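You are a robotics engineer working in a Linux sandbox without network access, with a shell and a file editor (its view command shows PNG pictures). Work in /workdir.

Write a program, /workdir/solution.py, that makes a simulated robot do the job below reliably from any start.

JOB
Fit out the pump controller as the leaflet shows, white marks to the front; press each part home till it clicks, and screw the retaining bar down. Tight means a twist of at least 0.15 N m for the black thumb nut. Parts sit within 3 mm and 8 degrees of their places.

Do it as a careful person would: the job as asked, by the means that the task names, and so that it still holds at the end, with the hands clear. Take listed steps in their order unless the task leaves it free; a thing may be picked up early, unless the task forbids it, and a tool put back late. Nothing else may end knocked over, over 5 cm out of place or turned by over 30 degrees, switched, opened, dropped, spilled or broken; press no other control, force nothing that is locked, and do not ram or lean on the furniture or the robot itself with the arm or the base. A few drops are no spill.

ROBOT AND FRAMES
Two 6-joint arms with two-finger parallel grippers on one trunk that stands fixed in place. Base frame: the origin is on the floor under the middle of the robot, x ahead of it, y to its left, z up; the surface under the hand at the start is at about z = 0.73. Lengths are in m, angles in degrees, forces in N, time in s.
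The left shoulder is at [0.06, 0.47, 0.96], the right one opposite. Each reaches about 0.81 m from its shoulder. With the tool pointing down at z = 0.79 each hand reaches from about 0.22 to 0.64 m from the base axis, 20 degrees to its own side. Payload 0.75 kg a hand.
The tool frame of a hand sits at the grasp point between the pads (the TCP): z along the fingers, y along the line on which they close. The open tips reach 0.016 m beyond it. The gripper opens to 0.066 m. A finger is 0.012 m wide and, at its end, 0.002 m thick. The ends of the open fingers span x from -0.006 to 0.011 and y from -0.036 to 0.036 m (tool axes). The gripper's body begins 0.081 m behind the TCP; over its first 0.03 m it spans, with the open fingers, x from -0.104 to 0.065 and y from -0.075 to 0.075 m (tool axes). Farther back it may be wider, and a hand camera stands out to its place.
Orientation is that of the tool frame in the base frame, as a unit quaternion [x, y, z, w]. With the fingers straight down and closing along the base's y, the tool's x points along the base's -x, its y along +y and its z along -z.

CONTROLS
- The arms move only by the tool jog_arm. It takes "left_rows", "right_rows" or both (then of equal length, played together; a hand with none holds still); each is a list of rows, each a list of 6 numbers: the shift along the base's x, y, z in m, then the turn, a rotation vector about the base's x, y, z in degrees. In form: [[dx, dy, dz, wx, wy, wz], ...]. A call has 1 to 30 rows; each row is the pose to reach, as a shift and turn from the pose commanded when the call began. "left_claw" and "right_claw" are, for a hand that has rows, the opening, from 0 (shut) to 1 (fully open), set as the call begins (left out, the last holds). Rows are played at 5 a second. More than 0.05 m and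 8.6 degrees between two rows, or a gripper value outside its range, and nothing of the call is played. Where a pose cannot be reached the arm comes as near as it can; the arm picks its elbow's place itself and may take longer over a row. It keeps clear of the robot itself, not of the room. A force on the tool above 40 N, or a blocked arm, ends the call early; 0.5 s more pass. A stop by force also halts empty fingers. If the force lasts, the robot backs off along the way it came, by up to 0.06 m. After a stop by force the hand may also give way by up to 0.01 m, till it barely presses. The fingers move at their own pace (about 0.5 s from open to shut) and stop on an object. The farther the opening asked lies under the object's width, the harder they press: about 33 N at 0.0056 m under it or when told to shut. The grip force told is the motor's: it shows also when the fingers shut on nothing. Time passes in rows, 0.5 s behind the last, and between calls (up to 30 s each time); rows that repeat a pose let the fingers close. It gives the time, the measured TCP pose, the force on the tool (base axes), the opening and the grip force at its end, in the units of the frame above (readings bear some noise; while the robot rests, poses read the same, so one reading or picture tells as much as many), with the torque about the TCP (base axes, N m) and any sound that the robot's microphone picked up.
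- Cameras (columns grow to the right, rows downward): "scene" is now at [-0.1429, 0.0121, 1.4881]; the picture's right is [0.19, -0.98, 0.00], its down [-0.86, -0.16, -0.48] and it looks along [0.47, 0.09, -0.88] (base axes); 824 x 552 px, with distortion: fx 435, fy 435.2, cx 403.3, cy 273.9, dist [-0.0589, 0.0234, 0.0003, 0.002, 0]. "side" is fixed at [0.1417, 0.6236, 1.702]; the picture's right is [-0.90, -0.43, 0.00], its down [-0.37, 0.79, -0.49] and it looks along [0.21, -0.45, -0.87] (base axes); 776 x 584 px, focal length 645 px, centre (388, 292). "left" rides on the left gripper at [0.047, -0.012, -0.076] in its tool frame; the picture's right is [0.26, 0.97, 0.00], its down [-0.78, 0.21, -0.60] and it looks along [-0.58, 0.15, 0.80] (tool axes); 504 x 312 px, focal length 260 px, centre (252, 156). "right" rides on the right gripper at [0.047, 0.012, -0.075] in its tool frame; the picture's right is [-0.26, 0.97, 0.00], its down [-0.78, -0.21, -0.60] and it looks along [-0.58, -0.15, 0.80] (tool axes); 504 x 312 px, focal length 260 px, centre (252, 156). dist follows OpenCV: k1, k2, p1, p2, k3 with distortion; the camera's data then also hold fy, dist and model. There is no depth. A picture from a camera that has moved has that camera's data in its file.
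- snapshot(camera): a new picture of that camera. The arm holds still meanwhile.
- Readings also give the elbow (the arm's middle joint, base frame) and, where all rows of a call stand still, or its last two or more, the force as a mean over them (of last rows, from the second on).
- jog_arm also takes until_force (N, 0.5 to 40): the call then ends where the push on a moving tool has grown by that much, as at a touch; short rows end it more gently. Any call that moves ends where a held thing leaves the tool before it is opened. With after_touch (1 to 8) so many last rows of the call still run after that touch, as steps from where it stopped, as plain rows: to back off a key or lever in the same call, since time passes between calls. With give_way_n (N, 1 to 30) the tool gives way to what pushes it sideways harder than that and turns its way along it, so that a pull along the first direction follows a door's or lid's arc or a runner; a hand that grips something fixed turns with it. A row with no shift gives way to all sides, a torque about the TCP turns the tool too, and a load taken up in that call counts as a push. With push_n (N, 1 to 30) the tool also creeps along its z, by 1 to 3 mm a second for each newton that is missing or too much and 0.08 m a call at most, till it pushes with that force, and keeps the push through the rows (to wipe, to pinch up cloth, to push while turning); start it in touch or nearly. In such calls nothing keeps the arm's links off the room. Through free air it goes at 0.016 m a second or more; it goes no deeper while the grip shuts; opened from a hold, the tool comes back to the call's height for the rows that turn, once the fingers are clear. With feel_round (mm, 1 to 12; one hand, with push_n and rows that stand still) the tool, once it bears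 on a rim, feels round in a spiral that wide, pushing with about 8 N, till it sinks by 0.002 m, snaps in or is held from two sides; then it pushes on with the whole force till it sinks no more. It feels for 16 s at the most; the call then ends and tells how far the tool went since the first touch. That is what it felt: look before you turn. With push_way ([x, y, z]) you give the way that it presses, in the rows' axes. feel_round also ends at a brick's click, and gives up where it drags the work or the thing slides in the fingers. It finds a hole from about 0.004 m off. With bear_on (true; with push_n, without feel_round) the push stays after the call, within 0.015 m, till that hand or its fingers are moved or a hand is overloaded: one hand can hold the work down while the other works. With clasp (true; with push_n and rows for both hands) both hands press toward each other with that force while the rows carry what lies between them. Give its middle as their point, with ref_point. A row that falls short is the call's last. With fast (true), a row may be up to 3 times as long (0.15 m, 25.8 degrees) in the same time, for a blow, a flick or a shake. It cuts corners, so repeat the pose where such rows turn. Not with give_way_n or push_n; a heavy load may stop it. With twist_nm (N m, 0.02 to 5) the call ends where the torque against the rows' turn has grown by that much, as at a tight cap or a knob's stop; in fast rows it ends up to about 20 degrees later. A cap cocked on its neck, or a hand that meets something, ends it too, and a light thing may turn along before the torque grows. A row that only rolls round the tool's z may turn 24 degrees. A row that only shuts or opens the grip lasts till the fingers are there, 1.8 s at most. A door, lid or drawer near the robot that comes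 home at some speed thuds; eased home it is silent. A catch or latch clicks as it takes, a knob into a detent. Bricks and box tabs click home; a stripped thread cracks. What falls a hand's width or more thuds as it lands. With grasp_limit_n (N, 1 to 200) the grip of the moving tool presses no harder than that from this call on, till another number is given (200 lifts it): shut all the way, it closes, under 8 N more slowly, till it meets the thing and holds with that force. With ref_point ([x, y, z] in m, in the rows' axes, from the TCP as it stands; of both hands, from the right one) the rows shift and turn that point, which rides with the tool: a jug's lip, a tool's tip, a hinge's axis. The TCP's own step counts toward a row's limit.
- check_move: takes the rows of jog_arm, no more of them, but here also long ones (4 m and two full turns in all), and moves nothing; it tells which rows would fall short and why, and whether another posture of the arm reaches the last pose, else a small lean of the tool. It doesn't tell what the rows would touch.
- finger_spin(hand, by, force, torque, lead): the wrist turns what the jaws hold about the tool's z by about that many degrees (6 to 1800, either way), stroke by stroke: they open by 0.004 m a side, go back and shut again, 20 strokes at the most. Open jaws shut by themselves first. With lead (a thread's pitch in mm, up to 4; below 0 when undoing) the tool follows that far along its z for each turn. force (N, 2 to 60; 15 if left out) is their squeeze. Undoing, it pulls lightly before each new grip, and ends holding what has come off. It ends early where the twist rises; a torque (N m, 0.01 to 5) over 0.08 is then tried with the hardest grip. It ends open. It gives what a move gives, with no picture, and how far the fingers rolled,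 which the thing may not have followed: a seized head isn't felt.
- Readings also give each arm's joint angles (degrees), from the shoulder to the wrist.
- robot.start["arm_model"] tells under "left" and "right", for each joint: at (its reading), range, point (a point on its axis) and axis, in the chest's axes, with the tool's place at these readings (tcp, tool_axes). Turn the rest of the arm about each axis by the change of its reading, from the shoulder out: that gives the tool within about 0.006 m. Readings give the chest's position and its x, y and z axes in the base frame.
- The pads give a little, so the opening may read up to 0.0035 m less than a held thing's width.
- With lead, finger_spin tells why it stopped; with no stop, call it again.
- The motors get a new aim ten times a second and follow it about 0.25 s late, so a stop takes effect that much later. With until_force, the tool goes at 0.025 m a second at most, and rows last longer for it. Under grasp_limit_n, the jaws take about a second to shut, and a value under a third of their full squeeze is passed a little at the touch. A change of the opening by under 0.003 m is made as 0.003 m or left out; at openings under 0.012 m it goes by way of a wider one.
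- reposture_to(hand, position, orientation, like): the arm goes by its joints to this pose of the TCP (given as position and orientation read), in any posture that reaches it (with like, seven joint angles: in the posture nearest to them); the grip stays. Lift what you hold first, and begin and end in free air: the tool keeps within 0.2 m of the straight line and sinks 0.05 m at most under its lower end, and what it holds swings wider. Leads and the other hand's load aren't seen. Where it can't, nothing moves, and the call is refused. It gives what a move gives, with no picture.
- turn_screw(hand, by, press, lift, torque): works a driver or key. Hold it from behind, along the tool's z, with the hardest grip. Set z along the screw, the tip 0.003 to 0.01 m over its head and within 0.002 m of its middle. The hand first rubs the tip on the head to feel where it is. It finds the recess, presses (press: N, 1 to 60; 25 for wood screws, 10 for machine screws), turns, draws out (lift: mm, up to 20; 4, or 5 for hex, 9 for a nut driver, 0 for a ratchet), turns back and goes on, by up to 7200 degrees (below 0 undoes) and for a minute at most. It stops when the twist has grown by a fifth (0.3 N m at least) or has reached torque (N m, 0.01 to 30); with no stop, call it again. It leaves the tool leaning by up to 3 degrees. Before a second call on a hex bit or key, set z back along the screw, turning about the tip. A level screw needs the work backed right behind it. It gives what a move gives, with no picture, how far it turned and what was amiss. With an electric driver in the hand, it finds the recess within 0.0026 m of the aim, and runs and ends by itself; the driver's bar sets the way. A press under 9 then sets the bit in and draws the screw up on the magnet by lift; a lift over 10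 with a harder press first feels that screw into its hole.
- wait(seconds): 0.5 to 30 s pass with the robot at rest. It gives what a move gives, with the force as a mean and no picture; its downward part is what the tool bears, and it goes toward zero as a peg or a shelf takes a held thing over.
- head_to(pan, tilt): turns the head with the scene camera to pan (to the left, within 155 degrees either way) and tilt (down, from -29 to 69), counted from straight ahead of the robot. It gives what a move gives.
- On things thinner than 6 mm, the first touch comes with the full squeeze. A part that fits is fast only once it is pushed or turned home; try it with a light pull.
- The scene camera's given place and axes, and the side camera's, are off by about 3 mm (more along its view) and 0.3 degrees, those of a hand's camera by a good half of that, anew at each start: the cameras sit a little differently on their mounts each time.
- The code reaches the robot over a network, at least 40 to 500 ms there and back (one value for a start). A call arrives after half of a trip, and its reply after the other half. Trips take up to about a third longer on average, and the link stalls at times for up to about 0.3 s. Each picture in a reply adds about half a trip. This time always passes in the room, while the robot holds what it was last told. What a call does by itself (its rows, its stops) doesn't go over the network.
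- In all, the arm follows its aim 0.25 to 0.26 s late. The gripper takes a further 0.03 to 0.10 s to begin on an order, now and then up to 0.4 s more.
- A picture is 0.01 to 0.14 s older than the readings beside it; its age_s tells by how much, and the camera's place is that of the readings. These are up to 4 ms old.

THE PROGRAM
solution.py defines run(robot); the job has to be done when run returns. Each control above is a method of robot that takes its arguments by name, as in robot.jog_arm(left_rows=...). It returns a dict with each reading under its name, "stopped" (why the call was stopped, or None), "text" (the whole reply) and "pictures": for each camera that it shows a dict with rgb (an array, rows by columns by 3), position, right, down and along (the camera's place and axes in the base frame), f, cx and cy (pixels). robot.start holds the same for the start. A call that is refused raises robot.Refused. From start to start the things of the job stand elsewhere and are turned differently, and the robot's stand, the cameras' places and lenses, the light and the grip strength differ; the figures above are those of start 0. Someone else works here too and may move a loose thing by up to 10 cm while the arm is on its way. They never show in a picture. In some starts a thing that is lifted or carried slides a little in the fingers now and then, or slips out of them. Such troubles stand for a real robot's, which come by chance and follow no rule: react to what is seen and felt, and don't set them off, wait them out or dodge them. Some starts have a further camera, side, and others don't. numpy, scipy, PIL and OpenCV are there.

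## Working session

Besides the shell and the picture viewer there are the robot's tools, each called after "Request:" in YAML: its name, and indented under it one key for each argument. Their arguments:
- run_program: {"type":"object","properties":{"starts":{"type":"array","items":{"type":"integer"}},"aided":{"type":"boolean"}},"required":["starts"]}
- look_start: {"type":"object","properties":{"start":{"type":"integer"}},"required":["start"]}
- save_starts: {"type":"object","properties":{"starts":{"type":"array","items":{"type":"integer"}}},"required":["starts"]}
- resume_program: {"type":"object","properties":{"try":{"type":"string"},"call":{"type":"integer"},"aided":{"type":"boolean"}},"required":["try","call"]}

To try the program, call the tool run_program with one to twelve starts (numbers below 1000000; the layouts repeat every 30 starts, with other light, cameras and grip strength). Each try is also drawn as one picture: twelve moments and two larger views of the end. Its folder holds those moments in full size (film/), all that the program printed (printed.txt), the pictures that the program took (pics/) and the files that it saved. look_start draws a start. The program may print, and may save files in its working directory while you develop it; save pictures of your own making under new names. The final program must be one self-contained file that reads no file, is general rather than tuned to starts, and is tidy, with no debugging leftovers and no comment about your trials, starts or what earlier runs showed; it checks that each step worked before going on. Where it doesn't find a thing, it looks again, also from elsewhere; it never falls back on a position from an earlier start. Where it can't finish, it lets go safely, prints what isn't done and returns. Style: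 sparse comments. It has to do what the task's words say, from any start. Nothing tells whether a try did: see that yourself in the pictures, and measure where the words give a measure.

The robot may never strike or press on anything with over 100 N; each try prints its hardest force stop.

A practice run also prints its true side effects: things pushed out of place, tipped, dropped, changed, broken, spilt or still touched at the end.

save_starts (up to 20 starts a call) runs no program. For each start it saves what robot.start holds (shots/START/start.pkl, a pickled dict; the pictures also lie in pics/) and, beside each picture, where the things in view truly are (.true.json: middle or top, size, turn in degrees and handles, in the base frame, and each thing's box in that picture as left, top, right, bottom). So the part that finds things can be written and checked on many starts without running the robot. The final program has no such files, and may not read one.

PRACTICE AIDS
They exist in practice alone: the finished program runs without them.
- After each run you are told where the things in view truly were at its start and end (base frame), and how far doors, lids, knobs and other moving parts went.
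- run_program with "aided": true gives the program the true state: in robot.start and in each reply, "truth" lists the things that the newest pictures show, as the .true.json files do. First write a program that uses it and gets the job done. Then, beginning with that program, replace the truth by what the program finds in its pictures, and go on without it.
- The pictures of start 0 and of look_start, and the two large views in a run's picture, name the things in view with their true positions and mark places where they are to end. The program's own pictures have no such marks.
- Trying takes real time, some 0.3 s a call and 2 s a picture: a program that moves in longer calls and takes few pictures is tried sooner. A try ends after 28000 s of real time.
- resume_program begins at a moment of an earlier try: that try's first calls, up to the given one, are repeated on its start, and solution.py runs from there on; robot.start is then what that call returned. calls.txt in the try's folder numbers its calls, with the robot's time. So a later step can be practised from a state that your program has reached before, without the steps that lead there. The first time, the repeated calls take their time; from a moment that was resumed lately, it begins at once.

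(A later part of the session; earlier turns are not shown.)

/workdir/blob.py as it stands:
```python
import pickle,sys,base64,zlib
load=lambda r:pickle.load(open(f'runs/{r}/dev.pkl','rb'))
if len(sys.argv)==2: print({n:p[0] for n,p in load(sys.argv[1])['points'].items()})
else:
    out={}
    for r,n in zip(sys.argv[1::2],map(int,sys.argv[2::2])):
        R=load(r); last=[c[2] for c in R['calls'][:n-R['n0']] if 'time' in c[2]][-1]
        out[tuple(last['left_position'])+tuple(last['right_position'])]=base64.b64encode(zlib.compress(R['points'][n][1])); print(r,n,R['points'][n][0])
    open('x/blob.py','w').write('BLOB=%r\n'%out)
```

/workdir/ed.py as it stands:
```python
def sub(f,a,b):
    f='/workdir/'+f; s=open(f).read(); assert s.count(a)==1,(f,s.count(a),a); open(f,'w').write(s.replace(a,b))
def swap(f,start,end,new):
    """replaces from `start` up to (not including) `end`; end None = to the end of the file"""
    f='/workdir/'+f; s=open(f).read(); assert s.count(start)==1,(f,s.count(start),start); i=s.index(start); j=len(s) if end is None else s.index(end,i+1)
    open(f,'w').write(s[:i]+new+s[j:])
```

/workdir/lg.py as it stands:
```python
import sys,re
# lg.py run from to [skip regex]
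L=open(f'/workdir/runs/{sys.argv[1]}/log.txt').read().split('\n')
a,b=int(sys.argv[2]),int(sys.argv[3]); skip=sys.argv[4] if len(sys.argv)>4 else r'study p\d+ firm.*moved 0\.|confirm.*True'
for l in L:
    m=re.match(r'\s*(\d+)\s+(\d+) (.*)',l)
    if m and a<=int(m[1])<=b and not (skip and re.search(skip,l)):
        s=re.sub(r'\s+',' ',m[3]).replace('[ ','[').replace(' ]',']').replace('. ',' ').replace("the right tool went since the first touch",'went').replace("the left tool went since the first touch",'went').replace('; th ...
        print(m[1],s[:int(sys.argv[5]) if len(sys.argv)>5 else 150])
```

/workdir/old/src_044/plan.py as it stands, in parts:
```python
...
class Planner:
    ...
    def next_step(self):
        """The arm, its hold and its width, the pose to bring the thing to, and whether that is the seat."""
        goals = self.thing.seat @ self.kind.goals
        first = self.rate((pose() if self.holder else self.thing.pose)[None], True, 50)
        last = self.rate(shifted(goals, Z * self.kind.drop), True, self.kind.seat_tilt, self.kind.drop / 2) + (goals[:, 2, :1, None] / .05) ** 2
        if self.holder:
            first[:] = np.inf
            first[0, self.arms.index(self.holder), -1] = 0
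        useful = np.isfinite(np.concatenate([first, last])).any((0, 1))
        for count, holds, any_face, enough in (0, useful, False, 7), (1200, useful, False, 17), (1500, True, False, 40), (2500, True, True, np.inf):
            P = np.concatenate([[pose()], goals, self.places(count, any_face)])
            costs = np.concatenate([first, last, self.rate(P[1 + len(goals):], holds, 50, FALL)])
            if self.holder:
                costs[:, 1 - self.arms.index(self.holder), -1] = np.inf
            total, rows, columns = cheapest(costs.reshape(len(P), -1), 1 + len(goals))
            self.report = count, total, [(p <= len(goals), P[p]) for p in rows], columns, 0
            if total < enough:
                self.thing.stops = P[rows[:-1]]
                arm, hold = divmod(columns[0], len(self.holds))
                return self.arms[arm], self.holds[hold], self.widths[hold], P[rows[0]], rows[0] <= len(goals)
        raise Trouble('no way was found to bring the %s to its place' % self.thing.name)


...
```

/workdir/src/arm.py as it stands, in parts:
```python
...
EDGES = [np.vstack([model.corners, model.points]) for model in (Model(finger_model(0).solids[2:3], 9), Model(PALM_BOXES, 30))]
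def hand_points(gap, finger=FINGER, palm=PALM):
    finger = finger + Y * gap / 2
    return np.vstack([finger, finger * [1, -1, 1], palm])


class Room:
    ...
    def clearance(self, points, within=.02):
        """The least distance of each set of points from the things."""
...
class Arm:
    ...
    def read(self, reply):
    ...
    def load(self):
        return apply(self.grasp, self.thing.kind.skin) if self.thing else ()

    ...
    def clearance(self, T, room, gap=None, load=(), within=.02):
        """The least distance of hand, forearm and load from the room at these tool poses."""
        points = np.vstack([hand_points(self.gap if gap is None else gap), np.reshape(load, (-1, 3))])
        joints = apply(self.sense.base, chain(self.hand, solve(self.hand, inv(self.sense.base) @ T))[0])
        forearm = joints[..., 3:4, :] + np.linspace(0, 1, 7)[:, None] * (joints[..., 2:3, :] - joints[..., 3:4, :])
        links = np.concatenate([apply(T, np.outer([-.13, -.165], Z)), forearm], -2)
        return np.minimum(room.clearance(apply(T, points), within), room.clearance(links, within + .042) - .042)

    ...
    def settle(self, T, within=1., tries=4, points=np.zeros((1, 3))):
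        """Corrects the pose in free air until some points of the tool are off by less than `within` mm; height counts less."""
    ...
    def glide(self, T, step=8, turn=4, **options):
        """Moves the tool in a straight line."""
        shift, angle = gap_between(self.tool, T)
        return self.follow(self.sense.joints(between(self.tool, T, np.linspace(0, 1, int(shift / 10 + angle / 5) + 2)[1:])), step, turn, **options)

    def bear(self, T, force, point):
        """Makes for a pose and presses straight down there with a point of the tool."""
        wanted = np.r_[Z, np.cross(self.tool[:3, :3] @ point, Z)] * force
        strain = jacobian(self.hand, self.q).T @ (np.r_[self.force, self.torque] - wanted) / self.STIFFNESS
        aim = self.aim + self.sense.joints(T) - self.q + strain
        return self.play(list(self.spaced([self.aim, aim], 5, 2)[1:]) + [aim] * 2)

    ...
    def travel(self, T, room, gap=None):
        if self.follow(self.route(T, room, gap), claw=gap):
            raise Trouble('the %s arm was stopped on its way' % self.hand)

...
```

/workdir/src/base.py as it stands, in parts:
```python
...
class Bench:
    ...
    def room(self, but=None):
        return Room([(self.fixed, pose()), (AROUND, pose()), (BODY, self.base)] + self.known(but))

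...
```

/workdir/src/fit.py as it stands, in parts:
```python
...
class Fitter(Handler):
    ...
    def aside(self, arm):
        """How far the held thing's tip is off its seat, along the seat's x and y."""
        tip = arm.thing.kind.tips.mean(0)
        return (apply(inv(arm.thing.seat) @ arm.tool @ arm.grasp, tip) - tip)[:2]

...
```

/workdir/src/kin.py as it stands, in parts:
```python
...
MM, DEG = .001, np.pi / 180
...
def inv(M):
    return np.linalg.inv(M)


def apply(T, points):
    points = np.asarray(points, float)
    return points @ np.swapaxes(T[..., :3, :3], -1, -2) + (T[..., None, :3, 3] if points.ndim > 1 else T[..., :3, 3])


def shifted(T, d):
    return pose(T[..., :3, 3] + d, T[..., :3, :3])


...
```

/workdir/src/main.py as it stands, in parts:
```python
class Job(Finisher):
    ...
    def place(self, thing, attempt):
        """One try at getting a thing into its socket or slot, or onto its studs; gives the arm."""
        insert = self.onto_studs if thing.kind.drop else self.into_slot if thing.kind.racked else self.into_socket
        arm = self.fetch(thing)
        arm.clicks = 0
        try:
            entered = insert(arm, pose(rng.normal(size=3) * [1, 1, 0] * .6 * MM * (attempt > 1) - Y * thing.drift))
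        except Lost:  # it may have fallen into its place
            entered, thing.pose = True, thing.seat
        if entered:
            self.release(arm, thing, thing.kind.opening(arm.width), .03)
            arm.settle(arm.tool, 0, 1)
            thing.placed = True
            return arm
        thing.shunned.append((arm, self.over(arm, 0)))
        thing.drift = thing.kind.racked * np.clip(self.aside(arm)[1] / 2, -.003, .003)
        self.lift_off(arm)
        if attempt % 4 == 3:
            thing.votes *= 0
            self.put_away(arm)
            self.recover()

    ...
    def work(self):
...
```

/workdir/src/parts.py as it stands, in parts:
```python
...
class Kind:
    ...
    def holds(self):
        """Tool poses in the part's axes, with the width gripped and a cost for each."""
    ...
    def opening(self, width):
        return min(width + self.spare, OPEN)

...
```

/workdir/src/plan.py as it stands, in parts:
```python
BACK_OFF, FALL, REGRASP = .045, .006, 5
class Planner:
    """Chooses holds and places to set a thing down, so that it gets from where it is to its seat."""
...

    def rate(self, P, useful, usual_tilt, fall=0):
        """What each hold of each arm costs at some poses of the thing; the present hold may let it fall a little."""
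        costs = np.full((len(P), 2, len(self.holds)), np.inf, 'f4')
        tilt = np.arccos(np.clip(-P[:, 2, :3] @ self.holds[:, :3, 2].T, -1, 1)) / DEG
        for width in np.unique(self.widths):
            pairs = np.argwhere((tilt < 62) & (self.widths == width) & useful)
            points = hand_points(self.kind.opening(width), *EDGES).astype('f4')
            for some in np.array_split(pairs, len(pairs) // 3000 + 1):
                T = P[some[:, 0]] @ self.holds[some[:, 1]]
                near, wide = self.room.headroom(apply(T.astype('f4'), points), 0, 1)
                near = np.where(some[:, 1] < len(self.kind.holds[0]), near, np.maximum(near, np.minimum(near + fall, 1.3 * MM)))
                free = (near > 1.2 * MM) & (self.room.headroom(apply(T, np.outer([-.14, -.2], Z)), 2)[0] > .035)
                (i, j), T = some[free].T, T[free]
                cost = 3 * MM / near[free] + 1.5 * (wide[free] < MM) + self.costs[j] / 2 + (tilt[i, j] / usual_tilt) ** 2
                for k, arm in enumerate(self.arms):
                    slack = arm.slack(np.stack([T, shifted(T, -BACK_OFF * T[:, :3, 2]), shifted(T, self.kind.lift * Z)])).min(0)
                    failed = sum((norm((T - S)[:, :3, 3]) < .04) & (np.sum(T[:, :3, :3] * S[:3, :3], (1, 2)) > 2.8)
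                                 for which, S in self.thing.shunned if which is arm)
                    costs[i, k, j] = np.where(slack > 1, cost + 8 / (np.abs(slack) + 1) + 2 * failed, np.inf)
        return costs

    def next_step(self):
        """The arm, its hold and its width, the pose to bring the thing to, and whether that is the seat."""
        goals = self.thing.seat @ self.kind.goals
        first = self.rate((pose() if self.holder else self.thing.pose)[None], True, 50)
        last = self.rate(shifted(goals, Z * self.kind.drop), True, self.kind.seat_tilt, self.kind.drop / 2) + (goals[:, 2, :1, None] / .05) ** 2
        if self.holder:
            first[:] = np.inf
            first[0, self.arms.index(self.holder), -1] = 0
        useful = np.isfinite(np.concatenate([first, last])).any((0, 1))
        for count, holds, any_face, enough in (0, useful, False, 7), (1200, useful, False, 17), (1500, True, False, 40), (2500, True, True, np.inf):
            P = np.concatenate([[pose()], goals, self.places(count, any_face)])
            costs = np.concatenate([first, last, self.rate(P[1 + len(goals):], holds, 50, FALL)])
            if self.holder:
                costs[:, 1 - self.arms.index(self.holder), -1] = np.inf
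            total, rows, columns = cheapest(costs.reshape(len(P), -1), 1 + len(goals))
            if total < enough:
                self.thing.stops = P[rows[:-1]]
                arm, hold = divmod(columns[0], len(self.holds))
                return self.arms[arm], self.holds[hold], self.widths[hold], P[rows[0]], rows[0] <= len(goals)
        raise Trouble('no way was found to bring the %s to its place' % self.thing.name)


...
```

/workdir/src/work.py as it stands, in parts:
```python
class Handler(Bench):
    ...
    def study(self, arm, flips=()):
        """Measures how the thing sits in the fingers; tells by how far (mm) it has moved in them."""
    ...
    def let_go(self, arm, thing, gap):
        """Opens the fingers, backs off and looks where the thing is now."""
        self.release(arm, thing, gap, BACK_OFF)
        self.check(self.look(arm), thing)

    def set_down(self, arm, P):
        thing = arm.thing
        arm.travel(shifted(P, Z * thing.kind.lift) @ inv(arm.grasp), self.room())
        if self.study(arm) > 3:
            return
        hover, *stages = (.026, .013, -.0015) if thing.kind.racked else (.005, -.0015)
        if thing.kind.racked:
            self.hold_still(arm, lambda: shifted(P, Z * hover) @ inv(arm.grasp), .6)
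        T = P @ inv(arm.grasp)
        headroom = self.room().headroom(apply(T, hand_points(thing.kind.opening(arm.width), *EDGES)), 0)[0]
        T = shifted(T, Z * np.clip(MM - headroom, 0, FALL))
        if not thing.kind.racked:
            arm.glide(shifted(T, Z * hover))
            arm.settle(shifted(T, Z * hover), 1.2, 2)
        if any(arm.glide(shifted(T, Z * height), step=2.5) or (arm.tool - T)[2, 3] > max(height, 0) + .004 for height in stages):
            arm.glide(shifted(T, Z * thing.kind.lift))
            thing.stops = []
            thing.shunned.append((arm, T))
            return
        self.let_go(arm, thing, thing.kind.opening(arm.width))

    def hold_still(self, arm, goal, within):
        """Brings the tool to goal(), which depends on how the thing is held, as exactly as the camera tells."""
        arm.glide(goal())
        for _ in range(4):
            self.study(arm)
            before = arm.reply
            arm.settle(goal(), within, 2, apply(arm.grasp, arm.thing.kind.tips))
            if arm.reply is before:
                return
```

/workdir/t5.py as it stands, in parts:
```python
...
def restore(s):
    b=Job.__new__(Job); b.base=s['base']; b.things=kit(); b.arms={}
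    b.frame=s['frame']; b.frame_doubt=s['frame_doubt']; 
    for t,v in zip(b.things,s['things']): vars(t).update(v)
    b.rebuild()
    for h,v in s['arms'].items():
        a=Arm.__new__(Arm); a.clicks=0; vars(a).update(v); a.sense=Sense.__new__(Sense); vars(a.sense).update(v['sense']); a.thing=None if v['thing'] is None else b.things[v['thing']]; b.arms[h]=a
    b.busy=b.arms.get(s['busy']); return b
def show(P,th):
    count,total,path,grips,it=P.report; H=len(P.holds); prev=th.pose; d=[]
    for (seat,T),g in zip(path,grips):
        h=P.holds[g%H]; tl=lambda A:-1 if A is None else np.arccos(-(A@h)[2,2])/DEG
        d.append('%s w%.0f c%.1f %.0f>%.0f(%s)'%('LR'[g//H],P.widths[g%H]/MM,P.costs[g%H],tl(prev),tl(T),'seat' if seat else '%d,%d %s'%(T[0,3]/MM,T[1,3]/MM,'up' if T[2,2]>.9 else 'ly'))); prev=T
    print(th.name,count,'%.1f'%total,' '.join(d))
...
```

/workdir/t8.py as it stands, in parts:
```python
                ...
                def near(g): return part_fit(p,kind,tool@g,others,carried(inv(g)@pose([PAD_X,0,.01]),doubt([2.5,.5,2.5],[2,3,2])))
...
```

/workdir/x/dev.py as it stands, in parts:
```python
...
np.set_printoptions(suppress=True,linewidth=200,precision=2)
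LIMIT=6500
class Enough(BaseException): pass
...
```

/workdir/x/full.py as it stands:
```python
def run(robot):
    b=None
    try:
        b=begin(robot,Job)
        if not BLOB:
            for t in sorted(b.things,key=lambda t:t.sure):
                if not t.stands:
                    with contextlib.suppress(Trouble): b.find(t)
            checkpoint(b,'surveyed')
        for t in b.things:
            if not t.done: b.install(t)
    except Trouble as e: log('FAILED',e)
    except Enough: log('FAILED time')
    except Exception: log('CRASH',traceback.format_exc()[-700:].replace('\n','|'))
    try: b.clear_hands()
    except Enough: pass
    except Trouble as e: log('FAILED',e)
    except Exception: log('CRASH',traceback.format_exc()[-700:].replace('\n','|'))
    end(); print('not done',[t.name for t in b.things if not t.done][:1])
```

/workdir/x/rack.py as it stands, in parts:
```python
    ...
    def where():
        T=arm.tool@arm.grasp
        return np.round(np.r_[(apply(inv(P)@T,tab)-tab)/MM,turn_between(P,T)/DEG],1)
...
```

```bash
cd /workdir; export OMP_NUM_THREADS=1; cat > t.py <<'EOF'
from ed import *
swap('src/work.py','    def set_down(self','    def hold_still','''    def set_down(self, arm, P):
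        thing = arm.thing
        arm.travel(shifted(P, Z * thing.kind.lift) @ inv(arm.grasp), self.room())
        if self.study(arm) > 3:
            return
        if self.into_rack(arm, P) if thing.kind.racked and P[2, 2] > .9 else self.onto_board(arm, P):
            return self.let_go(arm, thing, thing.kind.opening(arm.width))
        arm.glide(shifted(P, Z * thing.kind.lift) @ inv(arm.grasp))
        thing.stops = []
        thing.shunned.append((arm, P @ inv(arm.grasp)))

    def letting_go(self, arm, P):
        """The tool's pose for setting the held thing down at P, or a little higher where the hand needs the room."""
        T = P @ inv(arm.grasp)
        headroom = self.room().headroom(apply(T, hand_points(arm.thing.kind.opening(arm.width), *EDGES)), 0)[0]
        return shifted(T, Z * np.clip(MM - headroom, 0, FALL))

    def onto_board(self, arm, P):
        T = self.letting_go(arm, P)
        arm.glide(shifted(T, Z * .005))
        arm.settle(shifted(T, Z * .005), 1.2, 2)
        return arm.lower(T, -.0015)

    def into_rack(self, arm, P):
        """Dips a card at places side by side until it finds the rack's narrow slot; tells whether it stands in it."""
        self.hold_still(arm, lambda: shifted(P, Z * .027) @ inv(arm.grasp), .6)
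        for k, y in enumerate((0, 1, -1, 2, -2, .5, -.5, 1.5, -1.5, 3, -3)):
            place = shifted(P, Y * y * MM)
            T = place @ inv(arm.grasp)
            if k:
                arm.glide(shifted(T, Z * .027), step=4)
                if self.study(arm) > 3:
                    break
                arm.settle(shifted(T, Z * .027), .4, 2, apply(arm.grasp, np.zeros((1, 3))))
            if arm.lower(T, .014) and arm.lower(T, .008):
                return arm.lower(self.letting_go(arm, place), -.0015)
        return False

''')
sub('src/arm.py','''    def bear(self, T, force, point):''','''    def lower(self, T, height):
        """Goes down slowly to a height over a pose; tells whether nothing was in the way."""
        return not self.glide(shifted(T, Z * height), step=2.5) and (self.tool - T)[2, 3] < max(height, 0) + .0045

    def bear(self, T, force, point):''')
sub('src/plan.py','''                near = np.where(some[:, 1] < len(self.kind.holds[0]), near, np.maximum(near, np.minimum(near + fall, 1.3 * MM)))
''','''                present = some[:, 1] == len(self.kind.holds[0])
                eased = near[present] + fall
                if exact and present.any():
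                    way_down = shifted(T[present, None], np.outer([0, .005, .01, .02, .04], Z))
                    eased = np.maximum(eased, self.room.clearance(apply(way_down, hand_points(width + .006))).min(1) - MM)
                near[present] = np.maximum(near[present], np.minimum(eased, 1.3 * MM))
''')
sub('src/plan.py','def rate(self, P, useful, usual_tilt, fall=0):','def rate(self, P, useful, usual_tilt, fall=0, exact=False):')
sub('src/plan.py','the present hold may let it fall a little."""','the present hold may let it fall a little, or be checked exactly."""')
sub('src/plan.py','self.kind.seat_tilt, self.kind.drop / 2)','self.kind.seat_tilt, self.kind.drop / 2, True)')
sub('src/main.py','* (attempt > 1) - Y * thing.drift))','* (attempt > 1) - thing.drift))')
sub('src/main.py','thing.drift = thing.kind.racked * np.clip(self.aside(arm)[1] / 2, -.003, .003)','thing.drift = thing.kind.racked * np.r_[np.clip(self.aside(arm) / 2, [-.0015, -.003], [.0015, .003]), 0]')
EOF
python t.py; grep -n "drift" src/*.py; cat > t.py <<'EOF'
from t5 import *
exec(open('src/plan.py').read().replace("            if total < enough:\n","            self.report = count, total, [(p <= len(goals), P[p]) for p in rows], columns, 0\n            if total < enough:\n"))
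R=load('038_start66'); 
for n in (440,576,598,643,831):
    b=restore(pickle.loads(R['points'][429][1])); th=b.things[8]; arm=b.arms['left']
    d=[p for p in R['pics'] if p['n']==n][0]
    arm.grasp=d['mount']@inv(d['place'])@d['show'][-1][1]; arm.thing=th; arm.width=.014; th.pose=None; th.shunned=[]
    P=Planner(b,th); P.next_step(); show(P,th)
EOF
python t.py
```

```text
src/main.py:33:            entered = insert(arm, pose(rng.normal(size=3) * [1, 1, 0] * .6 * MM * (attempt > 1) - thing.drift))
src/main.py:42:        thing.drift = thing.kind.racked * np.r_[np.clip(self.aside(arm) / 2, [-.0015, -.003], [.0015, .003]), 0]
src/parts.py:108:        self.lean, self.drift, self.placed, self.caught, self.done = pose(), 0, False, False, False
black card 1200 8.8 L w14 c0.0 -1>45(seat)
black card 1200 8.8 L w14 c0.0 -1>44(seat)
black card 1200 8.6 L w14 c0.0 -1>44(seat)
black card 1200 8.8 L w14 c0.0 -1>45(seat)
black card 0 6.2 L w14 c0.0 -1>41(seat)
```

```bash
cd /workdir; cat x/next.py; python blob.py 038_start63 369 038_start66 429 038_start81 502; python build.py x/dev.py x/blob.py x/next.py
```

```text
def run(robot):
    b=None
    try:
        b=begin(robot,Job)
        for t in [t for t in b.things if not t.done][:COUNT]: b.install(t)
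    except Trouble as e: log('FAILED',e)
    except Exception: log('CRASH',traceback.format_exc()[-700:].replace('\n','|'))
    end()
038_start63 369 done yellow card
038_start66 429 done blue card
038_start81 502 done blue card
2228 lines
```

Request:
resume_program:
  try: "038_start63"
  call: 369

```text
start 63: the program ran to its end; ended at 745 s after 0 calls; force stops 0; side effects: none; picture: runs/046_start63/film.png
truly, at the start (base frame, m): retaining bar middle [0.487, 0.31, 0.756], turned -90.0 degrees; red plug-in card middle [0.617, 0.264, 0.793], turned -90.0 degrees; yellow plug-in card middle [0.617, 0.399, 0.793], turned -90.0 degrees; blue plug-in card middle [0.617, 0.311, 0.793], turned 90.0 degrees; black plug-in card middle [0.617, 0.219, 0.793], turned -90.0 degrees; orange plug-in card middle [0.617, 0.354, 0.793], turned -90.0 degrees; supply module middle [0.679, -0.381, 0.772], turned -64.0 degrees; amber relay middle [0.619, -0.247, 0.75], turned -77.0 degrees; amber relay middle [0.549, -0.248, 0.75], turned 151.0 degrees; green terminal plug middle [0.478, -0.088, 0.748], turned 124.0 degrees; grey terminal plug middle [0.439, -0.289, 0.748], turned -85.0 degrees; black thumb nut middle [0.505, -0.318, 0.747], turned -96.0 degrees; black thumb nut middle [0.564, -0.35, 0.747], turned -34.0 degrees; controller kit board middle [0.562, 0.0, 0.745], turned -90.0 degrees; controller frame middle [0.592, 0.0, 0.807], turned -90.0 degrees
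truly, at the end (base frame, m): retaining bar middle [0.487, 0.31, 0.756], turned -90.0 degrees; red plug-in card middle [0.593, 0.128, 0.82], turned -90.0 degrees; yellow plug-in card middle [0.592, 0.096, 0.819], turned -90.0 degrees; blue plug-in card middle [0.617, 0.311, 0.793], turned 90.0 degrees; black plug-in card middle [0.617, 0.218, 0.793], turned -90.0 degrees; orange plug-in card middle [0.617, 0.353, 0.793], turned -90.0 degrees; supply module middle [0.621, -0.08, 0.798], turned -89.0 degrees; amber relay middle [0.594, -0.142, 0.788], turned -90.0 degrees; amber relay middle [0.645, -0.142, 0.788], turned -89.0 degrees; green terminal plug middle [0.538, -0.076, 0.779], turned -90.0 degrees; grey terminal plug middle [0.539, -0.135, 0.779], turned -90.0 degrees; black thumb nut middle [0.505, -0.318, 0.747], turned -96.0 degrees; black thumb nut middle [0.564, -0.35, 0.747], turned -34.0 degrees; controller frame middle [0.593, 0.0, 0.807], turned -90.0 degrees; controller kit board middle [0.562, 0.0, 0.745], turned -90.0 degrees; controller leaflet middle [0.907, 0.228, 0.863], turned -90.0 degrees
369 calls 0 s
```

Request:
resume_program:
  try: "038_start81"
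  call: 502

```text
start 81: the program ran to its end; ended at 1176 s after 0 calls; force stops 0; side effects: none; picture: runs/047_start81/film.png
truly, at the start (base frame, m): retaining bar middle [0.487, 0.31, 0.756], turned -90.0 degrees; red plug-in card middle [0.617, 0.264, 0.793], turned -90.0 degrees; yellow plug-in card middle [0.617, 0.399, 0.793], turned -90.0 degrees; blue plug-in card middle [0.617, 0.311, 0.793], turned 90.0 degrees; black plug-in card middle [0.617, 0.219, 0.793], turned -90.0 degrees; orange plug-in card middle [0.617, 0.354, 0.793], turned -90.0 degrees; supply module middle [0.47, -0.396, 0.76], turned -20.0 degrees; amber relay middle [0.474, -0.186, 0.75], turned -148.0 degrees; amber relay middle [0.556, -0.312, 0.75], turned -28.0 degrees; green terminal plug middle [0.454, -0.253, 0.748], turned -85.0 degrees; grey terminal plug middle [0.619, -0.252, 0.748], turned -180.0 degrees; black thumb nut middle [0.535, -0.247, 0.747], turned 45.0 degrees; black thumb nut middle [0.453, -0.033, 0.747], turned -101.0 degrees; controller kit board middle [0.562, 0.0, 0.745], turned -90.0 degrees; controller frame middle [0.592, 0.0, 0.807], turned -90.0 degrees
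truly, at the end (base frame, m): retaining bar middle [0.487, 0.309, 0.756], turned -90.0 degrees; red plug-in card middle [0.592, 0.127, 0.819], turned -90.0 degrees; yellow plug-in card middle [0.592, 0.096, 0.819], turned -90.0 degrees; blue plug-in card middle [0.592, 0.063, 0.819], turned -90.0 degrees; black plug-in card middle [0.617, 0.218, 0.793], turned -90.0 degrees; orange plug-in card middle [0.617, 0.353, 0.793], turned -90.0 degrees; supply module middle [0.62, -0.081, 0.798], turned -90.0 degrees; amber relay middle [0.644, -0.143, 0.788], turned -90.0 degrees; amber relay middle [0.592, -0.143, 0.788], turned -90.0 degrees; green terminal plug middle [0.537, -0.076, 0.78], turned -90.0 degrees; grey terminal plug middle [0.537, -0.136, 0.779], turned -90.0 degrees; black thumb nut middle [0.535, -0.248, 0.747], turned 45.0 degrees; black thumb nut middle [0.453, -0.034, 0.747], turned -101.0 degrees; controller frame middle [0.592, -0.001, 0.807], turned -90.0 degrees; controller kit board middle [0.562, -0.001, 0.745], turned -90.0 degrees; controller leaflet middle [0.907, 0.228, 0.863], turned -90.0 degrees
502 calls 0 s
```

```bash
cd /workdir; tail -3 runs/046_start63/log.txt | cut -c1-60,500-800; sed -i 's/\[:COUNT\]/[:1]/' x/next.py; python build.py x/dev.py x/blob.py x/next.py
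```

```text
 369    0 CRASH Traceback (most recent call last):|  File "s
 369    0 ## point end
2228 lines
```

Request:
resume_program:
  try: "038_start63"
  call: 369

```text
start 63: the program ran to its end; ended at 830 s after 53 calls; force stops 0; side effects: none; picture: runs/048_start63/film.png
truly, at the start (base frame, m): retaining bar middle [0.487, 0.31, 0.756], turned -90.0 degrees; red plug-in card middle [0.617, 0.264, 0.793], turned -90.0 degrees; yellow plug-in card middle [0.617, 0.399, 0.793], turned -90.0 degrees; blue plug-in card middle [0.617, 0.311, 0.793], turned 90.0 degrees; black plug-in card middle [0.617, 0.219, 0.793], turned -90.0 degrees; orange plug-in card middle [0.617, 0.354, 0.793], turned -90.0 degrees; supply module middle [0.679, -0.381, 0.772], turned -64.0 degrees; amber relay middle [0.619, -0.247, 0.75], turned -77.0 degrees; amber relay middle [0.549, -0.248, 0.75], turned 151.0 degrees; green terminal plug middle [0.478, -0.088, 0.748], turned 124.0 degrees; grey terminal plug middle [0.439, -0.289, 0.748], turned -85.0 degrees; black thumb nut middle [0.505, -0.318, 0.747], turned -96.0 degrees; black thumb nut middle [0.564, -0.35, 0.747], turned -34.0 degrees; controller kit board middle [0.562, 0.0, 0.745], turned -90.0 degrees; controller frame middle [0.592, 0.0, 0.807], turned -90.0 degrees
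truly, at the end (base frame, m): retaining bar middle [0.487, 0.31, 0.756], turned -90.0 degrees; red plug-in card middle [0.593, 0.128, 0.819], turned -90.0 degrees; yellow plug-in card middle [0.592, 0.096, 0.819], turned -90.0 degrees; blue plug-in card middle [0.592, 0.064, 0.819], turned -90.0 degrees; black plug-in card middle [0.617, 0.218, 0.793], turned -90.0 degrees; orange plug-in card middle [0.617, 0.353, 0.793], turned -90.0 degrees; supply module middle [0.621, -0.08, 0.798], turned -89.0 degrees; amber relay middle [0.594, -0.142, 0.788], turned -90.0 degrees; amber relay middle [0.646, -0.142, 0.788], turned -89.0 degrees; green terminal plug middle [0.538, -0.076, 0.779], turned -90.0 degrees; grey terminal plug middle [0.539, -0.135, 0.779], turned -90.0 degrees; black thumb nut middle [0.505, -0.318, 0.747], turned -96.0 degrees; black thumb nut middle [0.564, -0.35, 0.747], turned -34.0 degrees; controller frame middle [0.593, 0.0, 0.807], turned -90.0 degrees; controller kit board middle [0.562, 0.0, 0.745], turned -90.0 degrees; controller leaflet middle [0.907, 0.228, 0.863], turned -90.0 degrees
422 calls 128 s
```

Request:
resume_program:
  try: "038_start81"
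  call: 502

```text
start 81: the program ran to its end; ended at 1396 s after 134 calls; force stops 0; side effects: none; picture: runs/049_start81/film.png
truly, at the start (base frame, m): retaining bar middle [0.487, 0.31, 0.756], turned -90.0 degrees; red plug-in card middle [0.617, 0.264, 0.793], turned -90.0 degrees; yellow plug-in card middle [0.617, 0.399, 0.793], turned -90.0 degrees; blue plug-in card middle [0.617, 0.311, 0.793], turned 90.0 degrees; black plug-in card middle [0.617, 0.219, 0.793], turned -90.0 degrees; orange plug-in card middle [0.617, 0.354, 0.793], turned -90.0 degrees; supply module middle [0.47, -0.396, 0.76], turned -20.0 degrees; amber relay middle [0.474, -0.186, 0.75], turned -148.0 degrees; amber relay middle [0.556, -0.312, 0.75], turned -28.0 degrees; green terminal plug middle [0.454, -0.253, 0.748], turned -85.0 degrees; grey terminal plug middle [0.619, -0.252, 0.748], turned -180.0 degrees; black thumb nut middle [0.535, -0.247, 0.747], turned 45.0 degrees; black thumb nut middle [0.453, -0.033, 0.747], turned -101.0 degrees; controller kit board middle [0.562, 0.0, 0.745], turned -90.0 degrees; controller frame middle [0.592, 0.0, 0.807], turned -90.0 degrees
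truly, at the end (base frame, m): retaining bar middle [0.487, 0.309, 0.756], turned -90.0 degrees; red plug-in card middle [0.592, 0.127, 0.819], turned -90.0 degrees; yellow plug-in card middle [0.592, 0.095, 0.819], turned -90.0 degrees; blue plug-in card middle [0.592, 0.064, 0.819], turned -90.0 degrees; black plug-in card middle [0.592, 0.031, 0.819], turned -90.0 degrees; orange plug-in card middle [0.617, 0.353, 0.793], turned -90.0 degrees; supply module middle [0.62, -0.081, 0.798], turned -90.0 degrees; amber relay middle [0.644, -0.143, 0.788], turned -90.0 degrees; amber relay middle [0.592, -0.143, 0.788], turned -90.0 degrees; green terminal plug middle [0.537, -0.076, 0.78], turned -90.0 degrees; grey terminal plug middle [0.537, -0.136, 0.779], turned -90.0 degrees; black thumb nut middle [0.535, -0.248, 0.747], turned 45.0 degrees; black thumb nut middle [0.453, -0.034, 0.747], turned -101.0 degrees; controller frame middle [0.592, -0.001, 0.807], turned -90.0 degrees; controller kit board middle [0.562, -0.001, 0.745], turned -90.0 degrees; controller leaflet middle [0.907, 0.228, 0.863], turned -90.0 degrees
636 calls 394 s
```

```bash
cd /workdir; for r in 048_start63 049_start81; do python lg.py $r 0 2000 'frame|confirm.*True|study p\d+ firm.*moved [01]\.' 140; done
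```

```text
372 plan blue card 1200 16.88 L w14 c0.5 5>5(25,400 up) L w14 c2.0 35>35(seat)
380  study p2 LOOSE 0.61 3.38 0.67 moved 2.35 [-0 0.5 -0.4 0.2 0.1 -0.] gap 13.0 
380 picked True 13.00 33.00
380 plan blue card 1200 14.64 L w14 c0.0 -1>4(25,400 up) L w14 c2.0 35>35(seat)
391 plan blue card 1200 8.57 L w14 c2.0 35>35(seat)
398 picked True 13.00 33.20
398 plan blue card 0 5.33 L w14 c0.0 -1>34(seat)
400  study p8 firm 0.73 9.89 0.73 moved 2.35 gap 13.0 [-1 0.6 68.6 0.1 0.6 0.3]
400 ## point over blue card
402  study p9 LOOSE 0.69 1.97 0.75 moved 6.31 [-3.3 -0.1 -1.8 0.1 1.8 -0.3] gap 13.0 [-1.2 1.3 64.5 0.8 -2.7 -0.3]
411  lined [2.8 -0.5 66.1 0 -5.1 0.]
416  bear 18 [-1 -2 -0.5 -0.3 0.7 0.4] [4.3 -2.6 13.9] ['heard: snap']
416  pushed 1 [-1 -2 -0.5 -0.3 0.7 0.4]
417  bear 0 [-0.5 -1.5 -1 0.3 -0 0.4] [3.3 -3.5 0.3] 
418  IN 1 [-0 -0.2 -0.3 0.2 -0.2 0.2]
421 ## point released
422  rise p15 blue card 2.78 0.64 [0.1 -0 2.8 0.3 -0.5 0.3]
422 ## point done blue card
422 ## point end
505 plan black card 1200 9.40 L w14 c2.0 40>40(seat)
513 picked True 13.00 32.60
513 plan black card 0 6.35 L w14 c0.0 -1>40(seat)
515 ## point over black card
524  lined [2.5 0.5 64.9 0.2 -4.8 -0.1]
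526  IN False [4 -1.9 51.3 -0 -1.6 -0.2]
528 plan black card 1200 8.29 L w14 c0.0 -1>41(seat)
530 ## point over black card
542  lined [0.9 1.7 64.7 0.1 -4.9 0.]
544  IN False [-1.5 -1.8 49.3 0.1 -1.4 -0.1]
546 plan black card 1200 10.12 L w14 c0.0 -1>41(seat)
548 ## point over black card
552  lined [4.4 0.9 66 -0.1 -4.9 -0.3]
554  IN False [4.6 -1.9 51.1 -0.5 -1.9 -0.3]
556 plan black card 1200 12.18 L w14 c0.0 -1>40(seat)
558 ## point over black card
570  lined [2.3 -0.5 69.3 -0.4 -5.1 0.3]
572  IN False [4.3 -2 50.7 -1.1 -2.2 -0.1]
605 BACK OFF None
607 plan black card 1200 10.76 L w14 c3.0 45>45(seat)
614  look p39 False 0.69 219 0.17
614 picked True 13.00 33.00
614 plan black card 0 6.28 L w14 c0.0 -1>44(seat)
616 ## point over black card
623  lined [2.2 1.9 65.9 -0.3 -5 -0.1]
628  bear 18 [0.8 -1.2 4.7 -0.1 0.3 -0.4] [-1.4 4.4 14.7] 
629  bear 18 [0.3 -0.2 2.3 0.2 0.5 -0.1] [-5 6.2 15.3] 
630  bear 18 [-0.5 0.1 -0.6 0.1 0.3 -0.1] [7.3 -7 18.8] ['heard: snap']
630  pushed 1 [-0.5 0.1 -0.6 0.1 0.3 -0.1]
631  bear 0 [0.6 0.7 -0.1 0.8 -0.5 -0.4] [-9 9.9 -1.9] 
632  IN 1 [0.8 0.5 -0.5 0.7 -0.5 -1.]
635 ## point released
636  rise p46 black card 0.19 0.52 [0 -0 0.2 0.4 -0.2 -0.9]
636 ## point done black card
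636 ## point end
```

```bash
cd /workdir; sed -i 's/^LIMIT=6500/LIMIT=9000/' x/dev.py; python build.py x/dev.py x/full.py; rm -rf old/src_050; cp -r src old/src_050
```

```text
2236 lines
```

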